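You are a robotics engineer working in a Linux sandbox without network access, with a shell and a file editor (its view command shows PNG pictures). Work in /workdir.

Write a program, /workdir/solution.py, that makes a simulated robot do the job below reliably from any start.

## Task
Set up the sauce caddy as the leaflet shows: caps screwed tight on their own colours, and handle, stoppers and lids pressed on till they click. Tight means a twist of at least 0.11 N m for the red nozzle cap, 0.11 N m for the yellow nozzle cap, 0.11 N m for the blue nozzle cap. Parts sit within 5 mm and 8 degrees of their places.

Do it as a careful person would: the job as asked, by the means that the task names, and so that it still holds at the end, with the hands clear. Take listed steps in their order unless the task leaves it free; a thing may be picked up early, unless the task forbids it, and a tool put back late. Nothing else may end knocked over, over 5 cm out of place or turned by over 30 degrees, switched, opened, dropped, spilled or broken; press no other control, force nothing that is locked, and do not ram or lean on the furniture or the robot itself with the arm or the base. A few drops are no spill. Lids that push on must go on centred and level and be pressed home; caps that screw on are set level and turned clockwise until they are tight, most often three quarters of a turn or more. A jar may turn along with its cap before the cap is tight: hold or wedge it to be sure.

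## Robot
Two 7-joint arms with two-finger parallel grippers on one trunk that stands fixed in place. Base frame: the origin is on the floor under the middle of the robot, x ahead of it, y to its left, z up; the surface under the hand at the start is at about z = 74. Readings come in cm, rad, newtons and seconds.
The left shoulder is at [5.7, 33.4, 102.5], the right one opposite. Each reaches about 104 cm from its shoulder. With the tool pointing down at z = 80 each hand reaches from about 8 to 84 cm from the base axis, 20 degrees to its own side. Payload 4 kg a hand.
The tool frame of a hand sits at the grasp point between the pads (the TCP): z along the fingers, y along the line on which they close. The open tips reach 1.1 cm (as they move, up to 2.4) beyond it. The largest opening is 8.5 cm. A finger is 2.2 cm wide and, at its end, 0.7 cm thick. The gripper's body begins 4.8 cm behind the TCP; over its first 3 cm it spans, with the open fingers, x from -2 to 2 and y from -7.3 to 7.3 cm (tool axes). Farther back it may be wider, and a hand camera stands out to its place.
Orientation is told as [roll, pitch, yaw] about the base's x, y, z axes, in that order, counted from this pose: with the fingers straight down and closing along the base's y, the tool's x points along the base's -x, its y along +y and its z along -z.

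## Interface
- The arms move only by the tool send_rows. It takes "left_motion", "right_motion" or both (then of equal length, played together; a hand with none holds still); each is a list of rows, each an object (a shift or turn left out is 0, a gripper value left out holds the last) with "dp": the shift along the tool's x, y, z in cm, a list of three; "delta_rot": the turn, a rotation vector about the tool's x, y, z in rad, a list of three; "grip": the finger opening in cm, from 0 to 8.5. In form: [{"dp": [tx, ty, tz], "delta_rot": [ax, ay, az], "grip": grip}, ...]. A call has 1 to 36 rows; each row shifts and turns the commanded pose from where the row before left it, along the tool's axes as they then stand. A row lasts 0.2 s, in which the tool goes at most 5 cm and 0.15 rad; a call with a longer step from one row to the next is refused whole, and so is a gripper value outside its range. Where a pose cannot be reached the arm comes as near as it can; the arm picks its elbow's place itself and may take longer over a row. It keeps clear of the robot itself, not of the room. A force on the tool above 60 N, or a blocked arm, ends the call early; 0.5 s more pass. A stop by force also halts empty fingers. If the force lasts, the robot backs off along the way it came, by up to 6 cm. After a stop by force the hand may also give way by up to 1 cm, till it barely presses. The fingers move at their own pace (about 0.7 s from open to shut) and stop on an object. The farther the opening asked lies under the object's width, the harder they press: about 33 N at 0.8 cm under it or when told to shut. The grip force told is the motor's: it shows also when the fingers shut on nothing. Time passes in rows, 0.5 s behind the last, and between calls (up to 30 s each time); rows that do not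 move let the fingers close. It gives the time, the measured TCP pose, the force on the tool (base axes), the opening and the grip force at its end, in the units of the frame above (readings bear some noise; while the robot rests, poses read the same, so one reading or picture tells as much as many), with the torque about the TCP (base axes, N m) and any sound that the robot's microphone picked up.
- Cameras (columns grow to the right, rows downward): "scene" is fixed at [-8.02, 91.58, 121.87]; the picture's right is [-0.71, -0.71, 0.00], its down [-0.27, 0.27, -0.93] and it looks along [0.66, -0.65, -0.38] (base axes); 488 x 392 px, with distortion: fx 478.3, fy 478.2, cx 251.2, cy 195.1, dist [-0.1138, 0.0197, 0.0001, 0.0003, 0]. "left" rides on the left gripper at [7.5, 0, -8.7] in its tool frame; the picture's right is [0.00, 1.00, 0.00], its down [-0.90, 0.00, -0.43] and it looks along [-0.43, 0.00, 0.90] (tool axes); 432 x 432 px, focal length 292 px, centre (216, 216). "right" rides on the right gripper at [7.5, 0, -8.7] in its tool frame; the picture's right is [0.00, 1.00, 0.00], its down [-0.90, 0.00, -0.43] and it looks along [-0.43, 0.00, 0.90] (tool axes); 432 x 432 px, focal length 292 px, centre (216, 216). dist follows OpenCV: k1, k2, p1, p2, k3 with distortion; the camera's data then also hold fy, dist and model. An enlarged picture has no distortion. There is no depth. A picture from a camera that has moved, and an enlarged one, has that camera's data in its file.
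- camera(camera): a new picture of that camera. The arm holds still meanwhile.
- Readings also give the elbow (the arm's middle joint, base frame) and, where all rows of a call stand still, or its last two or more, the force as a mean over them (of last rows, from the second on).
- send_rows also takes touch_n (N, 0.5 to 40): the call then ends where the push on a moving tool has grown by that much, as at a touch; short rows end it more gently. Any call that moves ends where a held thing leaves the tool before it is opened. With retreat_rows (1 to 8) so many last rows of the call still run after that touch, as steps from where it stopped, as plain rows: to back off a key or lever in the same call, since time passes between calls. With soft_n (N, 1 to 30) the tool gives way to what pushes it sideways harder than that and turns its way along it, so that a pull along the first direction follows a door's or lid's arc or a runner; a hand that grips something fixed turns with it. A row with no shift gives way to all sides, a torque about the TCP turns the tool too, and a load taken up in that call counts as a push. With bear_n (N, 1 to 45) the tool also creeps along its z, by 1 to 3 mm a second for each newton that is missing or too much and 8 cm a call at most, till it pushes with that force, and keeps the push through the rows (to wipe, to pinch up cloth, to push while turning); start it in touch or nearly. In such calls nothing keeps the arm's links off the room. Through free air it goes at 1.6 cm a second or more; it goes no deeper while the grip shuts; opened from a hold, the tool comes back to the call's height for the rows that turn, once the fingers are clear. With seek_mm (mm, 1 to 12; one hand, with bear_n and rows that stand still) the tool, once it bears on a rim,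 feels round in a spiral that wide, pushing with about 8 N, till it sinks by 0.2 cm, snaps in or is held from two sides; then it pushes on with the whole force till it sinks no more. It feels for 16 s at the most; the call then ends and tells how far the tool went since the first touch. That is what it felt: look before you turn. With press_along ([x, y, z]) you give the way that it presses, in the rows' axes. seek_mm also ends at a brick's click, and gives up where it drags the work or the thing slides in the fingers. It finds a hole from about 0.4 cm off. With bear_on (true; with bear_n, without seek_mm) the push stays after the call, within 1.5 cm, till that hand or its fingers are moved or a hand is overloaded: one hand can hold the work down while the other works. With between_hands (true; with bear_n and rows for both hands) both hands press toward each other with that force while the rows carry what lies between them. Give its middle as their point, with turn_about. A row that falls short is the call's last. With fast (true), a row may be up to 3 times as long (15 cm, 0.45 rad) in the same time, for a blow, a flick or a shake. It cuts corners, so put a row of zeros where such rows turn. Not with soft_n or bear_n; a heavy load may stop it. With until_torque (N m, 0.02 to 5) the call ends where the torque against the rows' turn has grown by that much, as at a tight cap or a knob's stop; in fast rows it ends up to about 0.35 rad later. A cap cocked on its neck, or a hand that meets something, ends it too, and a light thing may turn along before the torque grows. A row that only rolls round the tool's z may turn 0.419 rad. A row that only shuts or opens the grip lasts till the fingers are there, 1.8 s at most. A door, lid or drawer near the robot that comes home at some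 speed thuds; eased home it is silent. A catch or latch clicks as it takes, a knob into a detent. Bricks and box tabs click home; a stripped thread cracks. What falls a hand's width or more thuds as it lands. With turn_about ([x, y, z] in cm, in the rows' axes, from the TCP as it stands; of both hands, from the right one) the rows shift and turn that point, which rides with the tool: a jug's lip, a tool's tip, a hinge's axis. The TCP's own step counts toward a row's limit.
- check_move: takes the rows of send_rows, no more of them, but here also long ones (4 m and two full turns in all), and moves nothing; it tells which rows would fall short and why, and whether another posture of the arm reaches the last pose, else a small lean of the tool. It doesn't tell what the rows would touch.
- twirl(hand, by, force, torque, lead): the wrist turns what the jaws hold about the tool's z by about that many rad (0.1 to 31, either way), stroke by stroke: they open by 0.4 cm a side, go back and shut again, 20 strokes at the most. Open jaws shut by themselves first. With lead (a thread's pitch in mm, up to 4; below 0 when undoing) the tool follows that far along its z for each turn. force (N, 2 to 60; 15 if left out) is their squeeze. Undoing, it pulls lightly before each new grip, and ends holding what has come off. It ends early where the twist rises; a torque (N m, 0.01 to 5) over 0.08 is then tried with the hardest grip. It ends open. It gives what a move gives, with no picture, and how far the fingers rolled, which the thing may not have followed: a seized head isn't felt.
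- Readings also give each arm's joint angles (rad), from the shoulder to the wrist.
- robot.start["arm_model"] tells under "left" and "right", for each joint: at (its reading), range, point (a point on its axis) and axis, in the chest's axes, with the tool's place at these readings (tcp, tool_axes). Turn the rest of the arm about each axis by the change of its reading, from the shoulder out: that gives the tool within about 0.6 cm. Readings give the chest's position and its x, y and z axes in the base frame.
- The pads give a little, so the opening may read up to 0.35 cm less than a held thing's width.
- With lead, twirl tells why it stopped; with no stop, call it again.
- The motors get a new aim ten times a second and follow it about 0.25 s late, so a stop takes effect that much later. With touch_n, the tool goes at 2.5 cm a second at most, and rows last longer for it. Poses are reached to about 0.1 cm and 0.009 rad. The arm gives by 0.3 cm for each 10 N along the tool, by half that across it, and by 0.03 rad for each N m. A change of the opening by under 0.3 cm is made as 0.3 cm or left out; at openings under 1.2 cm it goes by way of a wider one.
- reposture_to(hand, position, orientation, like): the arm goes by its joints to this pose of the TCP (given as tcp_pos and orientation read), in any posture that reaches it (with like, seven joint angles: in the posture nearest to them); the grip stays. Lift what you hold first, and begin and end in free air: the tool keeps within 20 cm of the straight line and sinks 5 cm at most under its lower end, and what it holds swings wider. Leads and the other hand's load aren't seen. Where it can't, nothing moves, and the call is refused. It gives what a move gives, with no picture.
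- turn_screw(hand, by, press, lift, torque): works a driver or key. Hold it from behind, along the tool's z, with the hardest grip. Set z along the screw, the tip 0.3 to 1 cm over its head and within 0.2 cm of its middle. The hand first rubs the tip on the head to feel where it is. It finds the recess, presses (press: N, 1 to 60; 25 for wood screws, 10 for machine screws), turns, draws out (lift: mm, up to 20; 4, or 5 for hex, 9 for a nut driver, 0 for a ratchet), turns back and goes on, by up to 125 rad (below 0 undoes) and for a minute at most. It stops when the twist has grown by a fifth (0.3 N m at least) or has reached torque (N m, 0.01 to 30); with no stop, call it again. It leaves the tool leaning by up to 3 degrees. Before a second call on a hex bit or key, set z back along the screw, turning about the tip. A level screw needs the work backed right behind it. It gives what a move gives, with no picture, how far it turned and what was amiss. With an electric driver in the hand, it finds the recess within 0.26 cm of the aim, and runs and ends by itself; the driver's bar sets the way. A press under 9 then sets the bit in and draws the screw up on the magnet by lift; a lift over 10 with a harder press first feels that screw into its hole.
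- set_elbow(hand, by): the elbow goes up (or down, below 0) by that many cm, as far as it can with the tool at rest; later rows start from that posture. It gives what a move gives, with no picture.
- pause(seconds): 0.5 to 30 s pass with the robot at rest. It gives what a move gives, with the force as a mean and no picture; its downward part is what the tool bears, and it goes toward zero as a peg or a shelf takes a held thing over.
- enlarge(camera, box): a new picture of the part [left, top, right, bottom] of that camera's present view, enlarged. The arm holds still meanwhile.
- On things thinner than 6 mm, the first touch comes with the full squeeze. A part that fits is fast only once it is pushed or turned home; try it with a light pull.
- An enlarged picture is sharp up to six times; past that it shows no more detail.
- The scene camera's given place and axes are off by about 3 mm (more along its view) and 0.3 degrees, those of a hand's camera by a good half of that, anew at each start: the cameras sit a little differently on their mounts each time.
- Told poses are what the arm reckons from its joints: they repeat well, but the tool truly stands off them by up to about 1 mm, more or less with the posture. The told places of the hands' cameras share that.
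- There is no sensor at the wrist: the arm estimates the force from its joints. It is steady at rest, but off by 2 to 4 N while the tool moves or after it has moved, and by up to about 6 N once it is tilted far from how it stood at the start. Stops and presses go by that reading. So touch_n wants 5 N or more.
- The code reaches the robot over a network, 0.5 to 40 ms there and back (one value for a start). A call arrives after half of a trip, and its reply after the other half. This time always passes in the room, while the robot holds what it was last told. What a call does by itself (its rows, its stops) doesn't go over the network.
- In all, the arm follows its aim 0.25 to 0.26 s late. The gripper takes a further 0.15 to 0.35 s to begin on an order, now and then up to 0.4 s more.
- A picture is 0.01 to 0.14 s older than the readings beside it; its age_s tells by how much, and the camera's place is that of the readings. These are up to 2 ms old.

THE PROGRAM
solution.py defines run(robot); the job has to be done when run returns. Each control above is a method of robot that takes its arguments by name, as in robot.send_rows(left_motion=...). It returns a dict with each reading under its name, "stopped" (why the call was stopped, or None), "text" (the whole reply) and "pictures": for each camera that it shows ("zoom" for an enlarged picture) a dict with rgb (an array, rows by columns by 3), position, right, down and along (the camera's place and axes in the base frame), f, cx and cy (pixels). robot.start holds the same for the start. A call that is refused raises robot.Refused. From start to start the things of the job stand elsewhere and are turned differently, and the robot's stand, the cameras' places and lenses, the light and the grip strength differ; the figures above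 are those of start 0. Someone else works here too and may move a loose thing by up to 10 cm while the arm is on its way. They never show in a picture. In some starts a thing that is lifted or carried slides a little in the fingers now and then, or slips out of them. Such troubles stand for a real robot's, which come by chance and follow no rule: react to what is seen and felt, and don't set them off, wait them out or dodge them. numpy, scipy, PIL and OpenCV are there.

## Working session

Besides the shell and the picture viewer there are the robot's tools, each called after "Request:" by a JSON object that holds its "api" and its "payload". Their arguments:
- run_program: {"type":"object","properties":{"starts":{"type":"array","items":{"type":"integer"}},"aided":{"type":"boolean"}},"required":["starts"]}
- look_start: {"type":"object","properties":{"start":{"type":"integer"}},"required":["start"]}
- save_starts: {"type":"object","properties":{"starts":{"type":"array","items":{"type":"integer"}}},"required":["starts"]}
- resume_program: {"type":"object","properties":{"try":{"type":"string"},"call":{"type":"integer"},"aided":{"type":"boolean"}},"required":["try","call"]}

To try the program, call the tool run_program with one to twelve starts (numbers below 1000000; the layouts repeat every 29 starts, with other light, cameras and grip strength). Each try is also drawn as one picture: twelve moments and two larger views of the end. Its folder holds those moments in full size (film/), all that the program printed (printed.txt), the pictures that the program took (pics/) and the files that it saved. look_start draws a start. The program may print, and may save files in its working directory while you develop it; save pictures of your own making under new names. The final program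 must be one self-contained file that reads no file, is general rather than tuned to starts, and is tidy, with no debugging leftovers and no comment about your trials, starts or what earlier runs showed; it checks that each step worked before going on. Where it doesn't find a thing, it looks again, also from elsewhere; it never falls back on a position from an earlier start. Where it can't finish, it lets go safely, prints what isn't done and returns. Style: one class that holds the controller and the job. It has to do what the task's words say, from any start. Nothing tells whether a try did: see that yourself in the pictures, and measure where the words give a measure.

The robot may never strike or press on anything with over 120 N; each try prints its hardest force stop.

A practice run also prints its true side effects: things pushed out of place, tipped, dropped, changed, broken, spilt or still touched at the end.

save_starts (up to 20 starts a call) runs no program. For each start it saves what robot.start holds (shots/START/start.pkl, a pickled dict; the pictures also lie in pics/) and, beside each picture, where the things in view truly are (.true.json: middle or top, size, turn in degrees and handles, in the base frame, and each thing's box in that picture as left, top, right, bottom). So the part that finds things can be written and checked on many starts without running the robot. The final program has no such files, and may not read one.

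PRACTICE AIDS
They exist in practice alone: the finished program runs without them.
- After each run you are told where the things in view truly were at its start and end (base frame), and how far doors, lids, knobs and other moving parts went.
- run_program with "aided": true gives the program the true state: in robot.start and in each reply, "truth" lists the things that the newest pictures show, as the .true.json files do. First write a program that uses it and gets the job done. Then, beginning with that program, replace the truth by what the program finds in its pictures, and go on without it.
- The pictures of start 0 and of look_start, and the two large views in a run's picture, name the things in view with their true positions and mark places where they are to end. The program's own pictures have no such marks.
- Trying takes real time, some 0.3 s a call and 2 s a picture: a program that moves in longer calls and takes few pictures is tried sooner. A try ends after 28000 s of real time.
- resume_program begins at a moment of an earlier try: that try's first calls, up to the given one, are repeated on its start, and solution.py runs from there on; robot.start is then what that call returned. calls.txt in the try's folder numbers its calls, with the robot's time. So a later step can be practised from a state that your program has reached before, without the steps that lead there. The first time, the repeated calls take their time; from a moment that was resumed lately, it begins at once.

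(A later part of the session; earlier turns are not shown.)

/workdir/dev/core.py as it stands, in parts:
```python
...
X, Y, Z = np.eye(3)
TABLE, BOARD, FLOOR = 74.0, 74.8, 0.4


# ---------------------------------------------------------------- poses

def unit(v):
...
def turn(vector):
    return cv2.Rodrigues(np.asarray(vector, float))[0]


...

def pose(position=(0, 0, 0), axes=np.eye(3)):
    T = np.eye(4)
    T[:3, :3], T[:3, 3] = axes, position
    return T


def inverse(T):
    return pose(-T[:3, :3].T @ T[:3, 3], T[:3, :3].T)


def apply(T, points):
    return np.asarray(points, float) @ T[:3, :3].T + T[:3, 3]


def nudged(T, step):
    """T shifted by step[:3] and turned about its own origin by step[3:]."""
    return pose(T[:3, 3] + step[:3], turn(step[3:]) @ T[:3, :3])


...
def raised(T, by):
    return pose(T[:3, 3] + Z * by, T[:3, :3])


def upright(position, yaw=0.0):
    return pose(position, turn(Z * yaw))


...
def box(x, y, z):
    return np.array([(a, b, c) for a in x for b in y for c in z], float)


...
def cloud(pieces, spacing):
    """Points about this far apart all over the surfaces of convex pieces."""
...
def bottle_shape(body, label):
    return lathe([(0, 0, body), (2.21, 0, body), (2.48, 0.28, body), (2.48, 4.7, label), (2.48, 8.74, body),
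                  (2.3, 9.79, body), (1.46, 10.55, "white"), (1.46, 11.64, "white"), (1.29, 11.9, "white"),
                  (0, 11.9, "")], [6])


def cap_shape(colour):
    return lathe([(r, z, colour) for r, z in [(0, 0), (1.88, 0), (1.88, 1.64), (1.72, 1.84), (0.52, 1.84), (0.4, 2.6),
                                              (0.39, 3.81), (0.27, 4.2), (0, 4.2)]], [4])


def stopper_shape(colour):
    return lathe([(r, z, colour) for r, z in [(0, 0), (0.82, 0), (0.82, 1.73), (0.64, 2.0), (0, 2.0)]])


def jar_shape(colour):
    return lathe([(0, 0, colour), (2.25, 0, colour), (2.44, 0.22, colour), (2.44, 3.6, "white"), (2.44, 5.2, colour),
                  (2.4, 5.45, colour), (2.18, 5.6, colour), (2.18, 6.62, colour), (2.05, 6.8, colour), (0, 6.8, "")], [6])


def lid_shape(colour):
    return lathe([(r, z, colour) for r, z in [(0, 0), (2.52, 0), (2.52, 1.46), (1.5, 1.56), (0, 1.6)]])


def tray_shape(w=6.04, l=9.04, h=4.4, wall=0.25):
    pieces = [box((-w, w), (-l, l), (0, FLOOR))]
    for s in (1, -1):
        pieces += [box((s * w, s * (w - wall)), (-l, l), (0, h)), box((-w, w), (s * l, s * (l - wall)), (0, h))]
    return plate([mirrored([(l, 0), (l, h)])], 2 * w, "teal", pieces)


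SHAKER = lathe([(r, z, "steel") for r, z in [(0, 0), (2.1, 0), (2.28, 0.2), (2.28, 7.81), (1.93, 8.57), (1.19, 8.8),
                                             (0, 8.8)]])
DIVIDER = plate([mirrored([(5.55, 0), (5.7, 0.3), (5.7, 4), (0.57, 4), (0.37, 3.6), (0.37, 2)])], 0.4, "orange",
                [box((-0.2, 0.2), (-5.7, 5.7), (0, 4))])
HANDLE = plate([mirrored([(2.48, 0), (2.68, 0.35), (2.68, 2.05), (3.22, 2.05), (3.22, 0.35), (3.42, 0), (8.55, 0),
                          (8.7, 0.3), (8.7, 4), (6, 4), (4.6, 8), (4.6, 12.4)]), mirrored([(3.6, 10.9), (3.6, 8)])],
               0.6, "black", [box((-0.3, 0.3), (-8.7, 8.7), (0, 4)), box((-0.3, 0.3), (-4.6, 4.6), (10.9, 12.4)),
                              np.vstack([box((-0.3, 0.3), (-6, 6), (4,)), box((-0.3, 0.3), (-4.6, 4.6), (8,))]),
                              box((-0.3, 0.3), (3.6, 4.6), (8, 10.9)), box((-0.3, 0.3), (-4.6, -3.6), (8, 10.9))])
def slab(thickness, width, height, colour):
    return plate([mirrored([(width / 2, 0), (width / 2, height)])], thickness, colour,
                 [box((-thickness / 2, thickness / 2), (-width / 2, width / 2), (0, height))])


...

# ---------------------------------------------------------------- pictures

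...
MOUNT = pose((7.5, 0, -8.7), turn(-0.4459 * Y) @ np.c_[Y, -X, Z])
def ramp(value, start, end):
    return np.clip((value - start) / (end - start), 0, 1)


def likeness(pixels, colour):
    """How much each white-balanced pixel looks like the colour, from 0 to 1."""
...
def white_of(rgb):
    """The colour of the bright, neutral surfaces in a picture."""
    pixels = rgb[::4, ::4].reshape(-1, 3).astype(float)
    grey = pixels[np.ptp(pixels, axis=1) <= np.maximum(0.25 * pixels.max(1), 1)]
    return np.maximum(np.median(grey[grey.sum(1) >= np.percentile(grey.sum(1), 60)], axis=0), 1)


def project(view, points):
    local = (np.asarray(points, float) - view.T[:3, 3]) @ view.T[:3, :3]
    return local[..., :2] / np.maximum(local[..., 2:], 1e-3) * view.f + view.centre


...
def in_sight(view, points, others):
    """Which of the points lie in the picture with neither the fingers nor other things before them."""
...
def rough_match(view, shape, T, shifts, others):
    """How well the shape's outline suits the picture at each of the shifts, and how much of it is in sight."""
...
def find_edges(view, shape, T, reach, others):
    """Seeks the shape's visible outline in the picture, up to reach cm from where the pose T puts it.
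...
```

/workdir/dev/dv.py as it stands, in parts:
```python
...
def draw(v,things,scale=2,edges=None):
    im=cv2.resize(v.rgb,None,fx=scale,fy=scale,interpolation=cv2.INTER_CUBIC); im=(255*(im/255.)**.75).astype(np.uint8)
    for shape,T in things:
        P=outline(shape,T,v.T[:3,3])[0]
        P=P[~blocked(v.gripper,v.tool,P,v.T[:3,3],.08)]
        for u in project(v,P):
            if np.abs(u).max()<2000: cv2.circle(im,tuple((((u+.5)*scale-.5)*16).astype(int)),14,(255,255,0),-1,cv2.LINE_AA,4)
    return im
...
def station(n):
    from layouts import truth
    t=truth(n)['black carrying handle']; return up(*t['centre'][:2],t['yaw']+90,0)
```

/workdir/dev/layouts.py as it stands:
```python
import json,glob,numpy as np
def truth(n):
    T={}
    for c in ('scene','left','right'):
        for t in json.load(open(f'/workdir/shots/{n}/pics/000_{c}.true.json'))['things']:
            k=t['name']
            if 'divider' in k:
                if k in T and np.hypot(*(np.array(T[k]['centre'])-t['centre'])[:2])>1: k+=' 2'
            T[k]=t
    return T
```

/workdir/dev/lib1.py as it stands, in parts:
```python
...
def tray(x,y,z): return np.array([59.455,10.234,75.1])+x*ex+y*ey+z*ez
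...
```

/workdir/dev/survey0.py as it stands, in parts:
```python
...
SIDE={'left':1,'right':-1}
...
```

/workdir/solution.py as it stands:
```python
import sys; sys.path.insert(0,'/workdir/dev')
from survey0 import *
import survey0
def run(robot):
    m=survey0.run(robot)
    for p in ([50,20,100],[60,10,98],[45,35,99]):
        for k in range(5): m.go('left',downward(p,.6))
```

```bash
cd /workdir; cat > dev/parts.py <<'E'


# ---------------------------------------------------------------- the job's things

def thing(name, shape, holds=(), base=None, seat=(0, 0, 0), yaw=0.0):
    """Something on the table. Holds are (width, lowest height of the pads, bite); the seat is its place on its base."""
    return Record(name=name, shape=shape, holds=holds, base=base, seat=upright(seat, yaw), T=None, mounted=False,
                  skin=cloud(shape.pieces, 0.6))


def leaflet_steps(tray):
    """The parts in the leaflet's order. The tray's x points to its back row and its y to the left."""
    sauces = [("peanut", "tan", "yellow", 0), ("chilli", "red", "red", PITCH), ("soy", "brown", "blue", -PITCH)]
    toppings = [("green", PITCH), ("pink", -PITCH)]
    dividers = [thing(f"{side} divider", DIVIDER, [(0.4, 2.0, 0)], tray, (0, y / 2, FLOOR), np.pi / 2)
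                for side, y in (("left", PITCH), ("right", -PITCH))]
    handle = thing("handle", HANDLE, [(0.6, 10.5, 0)], tray, (0, 0, FLOOR))
    bottles = [thing(f"{sauce} bottle", bottle_shape(body, colour), [(4.96, 6.4, 1.5), (4.96, 8, 1.5), (2.92, 10.7, 0.5)],
                     tray, (ROW, y, FLOOR)) for sauce, body, colour, y in sauces]
    caps = [thing(f"{colour} cap", cap_shape(colour), [(3.78, 0.25, 0.5)], bottle, (0, 0, 10.65))
            for bottle, (_, _, colour, _) in zip(bottles, sauces)]
    stoppers = [thing(f"{colour} stopper", stopper_shape(colour), [(1.65, 0.25, 0.7)], cap, (0, 0, 2.7))
                for cap, (_, _, colour, _) in zip(caps, sauces)]
    shaker = thing("shaker", SHAKER, [(4.56, 4.6, 1.4), (4.56, 7, 0.5)], tray, (-ROW, 0, FLOOR))
    jars = [thing(f"{colour} jar", jar_shape(colour), [(4.88, 3, 1.4), (4.88, 4.3, 1.0), (4.36, 5.7, 0.5)], tray,
                  (-ROW, y, FLOOR)) for colour, y in toppings]
    lids = [thing(f"{colour} lid", lid_shape(colour), [(5.04, 0.2, 0.5)], jar, (0, 0, 5.6))
            for jar, (colour, _) in zip(jars, toppings)]
    return Record(dividers=dividers, handle=[handle], bottles=bottles, caps=caps, stoppers=stoppers,
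                  shaker=[shaker], jars=jars, lids=lids)


def resting(shape, axes, x, y, ground):
    """The pose in which the shape, turned this way, rests on the ground with its middle over x, y."""
    middle = axes @ shape.middle
    return pose((x - middle[0], y - middle[1], ground - (shape.corners @ axes[2]).min()), axes)


def middle_of(item):
    return apply(item.T, item.shape.middle)


def tilt_of(T):
    return np.arccos(np.clip(T[2, 2], -1, 1))
E
cat > dev/see.py <<'E'

    # ------------------------------------------------------------ seeing

    def view_of(self, hand, picture):
        u, _, vt = np.linalg.svd(np.c_[picture["right"], picture["down"], picture["along"]])
        told = pose(picture["position"], u @ vt)
        return Record(hand=hand, told=told, T=told @ nudged(np.eye(4), self.mount_error[hand]), f=picture["f"],
                      centre=np.array([picture["cx"], picture["cy"]]) - 0.5, tool=told @ inverse(MOUNT),
                      gripper=gripper(round(self.opening(hand), 1)),
                      image=(picture["rgb"] / self.white).astype(np.float32))

    def look(self, hand):
        picture = self.robot.camera(camera=hand)["pictures"][hand]
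        self.white = white_of(picture["rgb"])
        return self.view_of(hand, picture)

    def others(self, *excluded):
        return [(item.shape, item.T) for item in self.things
                if item.T is not None and not any(item is other for other in excluded)]

    def clearest(self, item, T, views, count):
        """The views that show the most of the item, were it at T."""
        points, others = apply(T, item.skin[::len(item.skin) // 40 + 1]), self.others(item, self.board)
        shares = [in_sight(view, points, others).mean() for view in views]
        worth = [share * view.f / norm(view.T[:3, 3] - T[:3, 3]) for share, view in zip(shares, views)]
        return [views[i] for i in np.argsort(worth)[::-1][:count] if shares[i] > 0.25]

    def fit(self, item, T, views, doubt, reaches, frame=None):
        """Moves the pose T till the item's outline lies on the pictures' edges.

        The doubt holds the likely error of T along and about the frame's axes.
        """
        frame = pose(apply(T, item.shape.middle)) if frame is None else frame
        local, change, stiffness = inverse(frame) @ T, np.zeros(6), np.asarray(doubt, float) ** -2
        others = self.others(item, self.board)
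        for reach in reaches:
            matrix, pull = np.diag(stiffness), -stiffness * change
            for view in views:
                points, gradient, shift, trust = find_edges(view, item.shape, T, reach, others)
                slope = np.c_[gradient @ frame[:3, :3], np.cross(points - frame[:3, 3], gradient) @ frame[:3, :3]]
                weight = edge_weights(gradient, shift, trust, reach)
                matrix, pull = matrix + slope.T @ (slope * weight[:, None]), pull + slope.T @ (weight * shift)
            change = change + np.linalg.solve(matrix, pull)
            T = frame @ nudged(np.eye(4), change) @ local
        return T

    def match(self, item, T, views):
        """The share of the item's visible outline that the pictures confirm at T; None if too little is in sight."""
        confirmed = []
        for view in views:
            _, gradient, shift, trust = find_edges(view, item.shape, T, 0.2, self.others(item, self.board))
            confirmed += list((trust > 0.25) & (np.abs(shift) < 0.8 + 0.08 * norm(gradient, axis=1)))
        return np.mean(confirmed) if len(confirmed) >= 15 else None

    def evidence(self, item, view):
        """Which pixels look like the item, and which ones no other thing accounts for."""
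        colours, image = set(item.shape.colours) - {"white"}, view.image
        if "steel" in colours:
            grey = cv2.GaussianBlur(image.mean(2), None, 1)
            like = ramp(np.hypot(*np.gradient(grey)), 0.008, 0.03) * likeness(image, "steel")
        else:
            like = np.max([likeness(image, colour) for colour in colours], axis=0)
        free = np.ones(like.shape, np.float32)
        alike = [(other.shape, other.T) for other in self.things if other.T is not None and other is not item
                 and other is not self.board and ("steel" in colours or other is self.leaflet
                                                  or {"black", "brown"} & colours or colours & set(other.shape.colours))]
        for shape, T in alike + [(view.gripper, view.tool)]:
            for piece in shape.pieces:
                corners = apply(T, piece)
                corners = corners[(corners - view.T[:3, 3]) @ view.T[:3, 2] > 1]
                if len(corners) > 2:
                    cv2.fillConvexPoly(free, cv2.convexHull(project(view, corners).astype(np.int32)), 0)
        free = cv2.erode(free, np.ones((5, 5)))
        size = 0.25 * np.median(np.ptp(item.shape.corners, axis=0)) * view.f / (view.T[2, 3] - BOARD)
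        return cv2.GaussianBlur(like.astype(np.float32) * free, None, size) * free, free

    def likely_spots(self, views, maps, height, count):
        """The points at this height where the views agree best that there is something."""
        grid = np.stack(np.meshgrid(np.arange(10, 105, 0.5), np.arange(-80, 85, 0.5), height), -1)[:, :, 0]
        total, seen = np.zeros((2, *grid.shape[:2]))
        for view, (like, free) in zip(views, maps):
            at = project(view, grid).astype(np.float32)
            total, seen = total + cv2.remap(like, at, None, cv2.INTER_LINEAR), seen + cv2.remap(free, at, None, cv2.INTER_LINEAR)
        score = total / (seen + 0.7)
        if self.board.T is not None:
            local = apply(inverse(self.board.T), grid)[..., :2]
            score *= ((local > WORK_AREA[0]) & (local < WORK_AREA[1])).all(-1)
        peaks = (score == cv2.dilate(score, np.ones((9, 9)))) & (score > max(0.3 * score.max(), 0.02))
        return grid[peaks][np.argsort(-score[peaks])[:count]]

    def attitudes(self, item):
        """The ways in which the item may rest, in groups, the usual one first."""
        round_, facing = item.shape.profile is not None, np.eye(3) if self.board.T is None else self.board.T[:3, :3]
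        yield [facing @ turn(Z * yaw) for yaw in ([0] if round_ else np.linspace(-0.45, 0.45, 7))]
        if item.holds:
            yield [turn(Z * yaw) @ turn(Y * np.pi / 2) for yaw in np.arange(20) * np.pi / 10]
            yield [turn(Y * np.pi)] if round_ else [turn(Z * yaw) for yaw in np.arange(20) * np.pi / 20]

    def seek(self, item, views):
        """Searches the views for the item, wherever and however it lies. Tells whether it was found."""
        shape, others, found = item.shape, self.others(item, self.board), []
        maps, shifts = [self.evidence(item, view) for view in views], box(*[np.arange(-2, 2.1, 0.4)] * 2, (0,))
        for group in self.attitudes(item):
            guesses, height = [], apply(resting(shape, group[0], 0, 0, BOARD - 0.3), shape.middle)[2]
            for x, y, _ in self.likely_spots(views, maps, height, 8 if shape is SHAKER else 4):
                near = self.clearest(item, resting(shape, group[0], x, y, BOARD), views, 4)
                for axes in group if len(near) > 1 else []:
                    T = resting(shape, axes, x, y, BOARD - 0.3)
                    totals, counts = zip(*(rough_match(view, shape, T, shifts, others) for view in near))
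                    scores = sum(totals) / (sum(counts) + 15)
                    guesses.append((scores.max(), nudged(T, np.r_[shifts[scores.argmax()], 0, 0, 0]), near))
            for _, T, near in sorted(guesses, key=lambda guess: -guess[0])[:4]:
                T = self.fit(item, T, near, (1, 1, 0.3, 0.1, 0.1, 0.2), (0.8, 0.6, 0.4, 0.3, 0.2))
                near = self.clearest(item, T, views, 6)
                T = self.fit(item, T, near, (1, 1, 0.3, 0.1, 0.1, 0.2), (0.3, 0.2, 0.2))
                found.append((self.match(item, T, near) or 0, T))
            quality, T = max(found, key=lambda pair: pair[0], default=(0, None))
            if quality > 0.75:
                break
        item.T, item.quality = T if quality > 0.45 else None, quality
        return item.T is not None

    def find_furniture(self, views):
        """Finds the tray, and from it the board under it and the leaflet behind it."""
        if not self.seek(self.tray, views):
            return False
        self.board.T = raised(self.tray.T, TABLE - self.tray.T[2, 3])
        found = []
        for x, y, _ in box((18, 23), np.arange(-16, 17, 5), (0,)):
            for yaw in (-0.13, 0.13):
                T = self.board.T @ pose((x, y, 0.7), turn(Z * yaw) @ turn(Y * 0.43))
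                near = self.clearest(self.leaflet, T, views, 5)
                T = self.fit(self.leaflet, T, near, (3, 3, 0.05, 0.002, 0.002, 0.15), (3, 3, 2, 1.5, 1, 0.6, 0.4))
                found.append((self.match(self.leaflet, T, near) or 0, T))
        self.leaflet.quality, self.leaflet.T = max(found, key=lambda pair: pair[0])
        return True
E
cat > dev/head.py <<'E'


class SauceCaddy:
    def __init__(self, robot):
        self.robot, self.state = robot, dict(robot.start)
        self.mount_error = {hand: np.zeros(6) for hand in SIDE}
        self.white = None
        self.board, self.leaflet = thing("board", slab(31, 84, BOARD - TABLE, "white")), thing("leaflet", slab(0.3, 42, 30, "white"))
        self.tray = thing("tray", tray_shape())
        self.kit = leaflet_steps(self.tray)
        self.parts = [part for step in vars(self.kit).values() for part in step]
        self.things = [self.board, self.leaflet, self.tray, *self.parts]

    def opening(self, hand):
        return float(np.clip(self.state[f"{hand}_gripper_width"], 0, 8.5))
E
python3 - <<'E'
s=open('/workdir/dev/core.py').read()
s=s.replace("74.0, 74.8, 0.4\n","74.0, 74.8, 0.4\nROW, PITCH = 3.05, 5.9\nWORK_AREA = (-20, -58), (36, 60)\nSIDE = {\"left\": 1, \"right\": -1}\n")
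s+='''

def edge_weights(gradient, shift, trust, reach):
    """Weights that let stray edges count for little and allow for errors of the shapes."""
    scale = norm(gradient, axis=1)
    return trust / (1 + (shift / np.maximum(0.7, reach * scale / 3)) ** 2) / (1 + (0.05 * scale) ** 2)
'''
open('/workdir/dev/core.py','w').write(s)
E
cat > dev/build.py <<'E'
import sys,os
D='/workdir/dev/'
def source(): return ''.join(open(D+f).read() for f in ('core.py','parts.py','head.py','arm.py','see.py','plan.py','job.py') if os.path.exists(D+f))
if __name__=='__main__':
    s=source(); open(D+'built.py','w').write(s)
    if len(sys.argv)>1: open('/workdir/solution.py','w').write(s+(open(D+sys.argv[1]).read() if sys.argv[1]!='final' else ''))
    print(len(s.split('\n')),'lines')
E
cat > dev/t_seek.py <<'E'
import sys,pickle,time; sys.path.insert(0,'/workdir/dev')
from built import *
from layouts import truth
import dv
NAMES={'peanut bottle':'peanut sauce bottle','chilli bottle':'chilli sauce bottle','soy bottle':'sweet soy sauce bottle','handle':'black carrying handle','shaker':'steel pepper shaker','green jar':'green topping jar','pink jar':'pink topping jar','green lid':'green jar lid'}
for c in('red','yellow','blue'): NAMES[c+' cap']=c+' nozzle cap'; NAMES[c+' stopper']=c+' tip stopper'
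def err(p,T):
    if p.T is None: return 'NONE'
    ts=[t for k,t in T.items() if k==NAMES.get(p.name) or ('divider' in p.name and 'divider' in k)]
    if not ts: return '-'
    t=min(ts,key=lambda t:norm(middle_of(p)-t['centre'])); d=middle_of(p)-t['centre']
    return f"{d[0]:.2f},{d[1]:.2f},{d[2]:.2f} t{np.degrees(tilt_of(p.T)):.0f}/{t['tilt']}"
def load(n,run='013'):
    o=pickle.load(open(f'/workdir/runs/{run}_start{n}/survey.pkl','rb')); st=pickle.load(open(f'/workdir/shots/{n}/start.pkl','rb'))
    it=iter(o); c=SauceCaddy(Record(start=st,camera=lambda camera:next(it)[1])); views=[c.look(h) for h,_ in o]
    for v,(h,r) in zip(views,o): v.rgb=r['pictures'][h]['rgb']
    return c,views
if __name__=='__main__':
  for n in map(int,sys.argv[1:]):
    c,views=load(n); T=truth(n); t=time.time(); c.find_furniture(views); print(n,'tray',round(c.tray.quality,2),'leaflet',round(c.leaflet.quality,2),apply(inverse(dv.station(n)),c.leaflet.T[:3,3]).round(1),round(time.time()-t,1))
    k=c.kit; s=''
    for p in k.handle+k.dividers+k.bottles+k.jars+k.lids+k.caps+k.stoppers+k.shaker:
        t=time.time(); c.seek(p,views); s+=f"{p.name} q{p.quality:.2f} {err(p,T)} {time.time()-t:.0f}s | "
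    print(s)
    dv.grid([dv.draw(v,c.others(),1) for v in [views[i] for i in (1,5,12)]],3).save(f'/tmp/s{n}.png')
E
python3 dev/build.py; (python3 dev/t_seek.py 1 7 14 > /tmp/o1 2>&1 & python3 dev/t_seek.py 18 15 3 > /tmp/o2 2>&1; wait); cat /tmp/o1 /tmp/o2
```

```text
615 lines
1 tray 0.88 leaflet 0.79 [11.9 32.3 74.5] 0.9
handle q0.81 0.11,-0.10,0.13 t1/0 0s | left divider q0.83 -0.06,-0.13,0.35 t2/0 0s | right divider q0.83 0.02,-0.06,0.21 t1/0 1s | peanut bottle q0.72 0.14,0.03,0.03 t0/0 2s | chilli bottle q0.83 0.15,0.00,-0.10 t1/0 0s | soy bottle q0.73 0.17,-0.08,-0.16 t1/0 2s | green jar q0.59 0.07,0.08,-0.68 t179/0 1s | pink jar q0.57 0.01,0.08,0.19 t2/0 2s | green lid q0.95 -0.02,-0.06,0.30 t3/0 0s | pink lid q0.80 - 1s | yellow cap q0.78 0.05,0.00,-0.02 t3/0 0s | red cap q0.79 0.22,0.09,-0.31 t6/0 0s | blue cap q0.87 0.01,0.15,-0.24 t19/19 0s | yellow stopper q0.98 0.10,-0.19,0.09 t99/90 1s | red stopper q0.93 -0.09,-0.19,0.39 t7/0 0s | blue stopper q0.85 0.04,-0.12,0.20 t19/90 0s | shaker q0.89 0.01,0.02,0.29 t89/91 3s | 
7 tray 0.61 leaflet 0.76 [12.7 27.4 73.2] 1.4
handle q0.25 NONE 1s | left divider q0.69 -0.13,-0.13,0.24 t2/0 1s | right divider q0.64 -0.08,-0.11,0.11 t3/0 1s | peanut bottle q0.18 NONE 1s | chilli bottle q0.85 0.14,-0.04,-0.35 t0/0 0s | soy bottle q0.60 0.03,-0.00,-0.33 t0/0 2s | green jar q0.62 -15.83,-6.58,-0.48 t6/0 1s | pink jar q0.68 0.07,-0.22,-0.08 t90/89 1s | green lid q0.38 NONE 1s | pink lid q0.82 - 0s | yellow cap q0.66 0.17,-0.15,-2.72 t174/0 1s | red cap q0.88 0.08,0.03,-0.53 t17/18 0s | blue cap q0.67 0.26,-0.14,-0.01 t19/24 1s | yellow stopper q1.00 0.08,-0.03,-0.42 t3/0 0s | red stopper q1.00 0.06,-0.02,-0.41 t1/0 0s | blue stopper q1.00 0.09,-0.10,-0.47 t1/0 0s | shaker q0.70 0.17,-0.13,-0.10 t1/0 3s | 
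14 tray 0.74 leaflet 0.97 [15.8 30.4 73.8] 0.7
handle q0.87 -0.17,0.22,-0.11 t2/0 0s | left divider q0.86 -0.08,0.20,-0.23 t3/0 0s | right divider q0.79 2.22,0.41,-2.38 t86/0 0s | peanut bottle q0.56 0.03,-0.14,0.11 t1/0 2s | chilli bottle q0.53 -0.02,-0.19,0.04 t1/0 2s | soy bottle q0.66 -0.45,-0.27,0.68 t1/0 2s | green jar q0.73 -0.23,0.18,0.25 t2/0 1s | pink jar q0.62 -0.01,0.15,0.03 t1/0 2s | green lid q0.98 -0.05,0.16,0.05 t2/0 0s | pink lid q0.86 - 0s | yellow cap q0.53 0.03,-0.24,-1.78 t167/0 1s | red cap q0.67 -0.06,0.03,-2.17 t176/0 1s | blue cap q0.98 0.38,-0.11,-0.51 t22/21 0s | yellow stopper q0.79 12.99,-22.20,-0.77 t8/0 0s | red stopper q0.99 -0.20,0.22,0.46 t5/0 0s | blue stopper q0.84 0.20,-0.09,-0.28 t1/0 0s | shaker q0.77 -0.08,0.02,-0.18 t2/0 1s | 
18 tray 0.76 leaflet 0.77 [12.1 13.3 74.3] 1.2
handle q0.29 NONE 2s | left divider q0.78 -0.02,-0.03,-0.35 t1/0 0s | right divider q0.74 -0.00,-0.12,-0.42 t1/0 1s | peanut bottle q0.49 0.55,-0.05,-0.50 t1/0 2s | chilli bottle q0.55 -0.08,-0.16,0.43 t0/0 1s | soy bottle q0.36 NONE 2s | green jar q0.74 -0.06,-0.05,-1.06 t180/0 1s | pink jar q0.55 -0.02,-0.06,-0.22 t1/0 2s | green lid q1.00 0.01,-0.09,-0.30 t4/0 0s | pink lid q0.92 - 0s | yellow cap q0.72 -0.03,0.01,-0.30 t2/0 1s | red cap q0.59 0.51,0.04,-0.61 t4/0 1s | blue cap q0.62 0.32,-0.15,-1.65 t171/0 2s | yellow stopper q0.55 0.41,-0.15,-0.59 t3/0 1s | red stopper q0.58 -0.07,0.00,-0.55 t178/0 1s | blue stopper q0.64 0.35,-0.24,0.52 t6/0 1s | shaker q0.74 0.09,0.19,-0.24 t83/90 3s | 
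15 tray 0.65 leaflet 0.83 [13.2 15.1 75.4] 0.7
handle q0.79 -0.15,-0.22,0.19 t1/0 0s | left divider q0.88 -0.12,-0.24,-0.10 t2/0 0s | right divider q0.82 -0.06,-0.19,0.09 t2/0 0s | peanut bottle q0.78 0.66,0.06,-0.27 t90/91 1s | chilli bottle q0.75 0.02,-0.02,0.26 t1/0 0s | soy bottle q0.64 -0.15,-0.24,0.41 t1/0 2s | green jar q0.56 -0.06,-0.03,0.32 t1/0 1s | pink jar q0.47 -0.11,-0.11,0.35 t1/0 2s | green lid q0.82 -0.16,-0.07,0.07 t12/14 0s | pink lid q0.75 - 0s | yellow cap q0.81 0.22,0.03,-2.52 t173/0 1s | red cap q0.79 0.10,0.12,0.11 t1/0 0s | blue cap q0.73 0.05,-0.02,0.04 t15/22 1s | yellow stopper q0.83 -0.01,-0.06,0.06 t1/0 0s | red stopper q0.77 -0.06,-0.13,-0.02 t2/0 0s | blue stopper q0.98 0.18,0.11,-0.21 t4/0 0s | shaker q0.98 -0.20,-0.14,0.25 t1/0 1s | 
3 tray 0.49 leaflet 0.81 [13.7 27.6 75.4] 0.8
handle q0.62 0.31,-0.18,-0.54 t0/0 1s | left divider q0.63 0.24,-0.03,-0.66 t3/0 1s | right divider q0.58 1.84,-0.18,-1.66 t79/0 1s | peanut bottle q0.68 -0.01,0.31,0.41 t90/91 2s | chilli bottle q0.53 0.53,-1.58,0.52 t87/91 1s | soy bottle q0.54 0.04,0.36,0.35 t1/0 2s | green jar q0.50 -0.11,0.21,-0.99 t176/0 2s | pink jar q0.64 0.06,-0.03,-0.17 t1/0 2s | green lid q0.75 -0.04,0.09,0.01 t4/0 1s | pink lid q0.61 - 1s | yellow cap q0.58 0.19,0.23,0.10 t4/0 1s | red cap q0.56 0.38,0.01,-1.57 t180/23 1s | blue cap q0.53 0.10,-0.07,-1.83 t170/0 2s | yellow stopper q0.72 -0.07,0.27,0.44 t4/0 1s | red stopper q0.79 0.44,0.43,-0.89 t179/0 1s | blue stopper q0.75 -0.08,0.30,0.32 t2/0 0s | shaker q0.83 -0.10,-0.14,-0.05 t1/0 1s | 
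```

```bash
cd /workdir; ls -la dev; cat dev/build.py
```

```text
total 128
drwxr-xr-x 3 agent agent  4096 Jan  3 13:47 .
drwxr-xr-x 7 agent agent  4096 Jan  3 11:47 ..
drwxr-xr-x 2 agent agent  4096 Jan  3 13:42 __pycache__
-rw-r--r-- 1 agent agent   419 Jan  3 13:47 build.py
-rw-r--r-- 1 agent agent 31422 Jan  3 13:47 built.py
-rw-r--r-- 1 agent agent 19690 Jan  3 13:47 core.py
-rw-r--r-- 1 agent agent  4624 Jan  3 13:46 dv.py
-rw-r--r-- 1 agent agent   684 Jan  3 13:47 head.py
-rw-r--r-- 1 agent agent   363 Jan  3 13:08 layouts.py
-rw-r--r-- 1 agent agent  1871 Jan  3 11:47 lib0.py
-rw-r--r-- 1 agent agent  1357 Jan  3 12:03 lib1.py
-rw-r--r-- 1 agent agent  2510 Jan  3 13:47 parts.py
-rw-r--r-- 1 agent agent  8538 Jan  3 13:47 see.py
-rw-r--r-- 1 agent agent   512 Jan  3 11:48 sheet.py
-rw-r--r-- 1 agent agent  2612 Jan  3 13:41 survey0.py
-rw-r--r-- 1 agent agent  1808 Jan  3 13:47 t_seek.py
-rw-r--r-- 1 agent agent  1356 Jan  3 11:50 vis0.py
import sys,os
D='/workdir/dev/'
def source(): return ''.join(open(D+f).read() for f in ('core.py','parts.py','head.py','arm.py','see.py','plan.py','job.py') if os.path.exists(D+f))
if __name__=='__main__':
    s=source(); open(D+'built.py','w').write(s)
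    if len(sys.argv)>1: open('/workdir/solution.py','w').write(s+(open(D+sys.argv[1]).read() if sys.argv[1]!='final' else ''))
    print(len(s.split('\n')),'lines')
```

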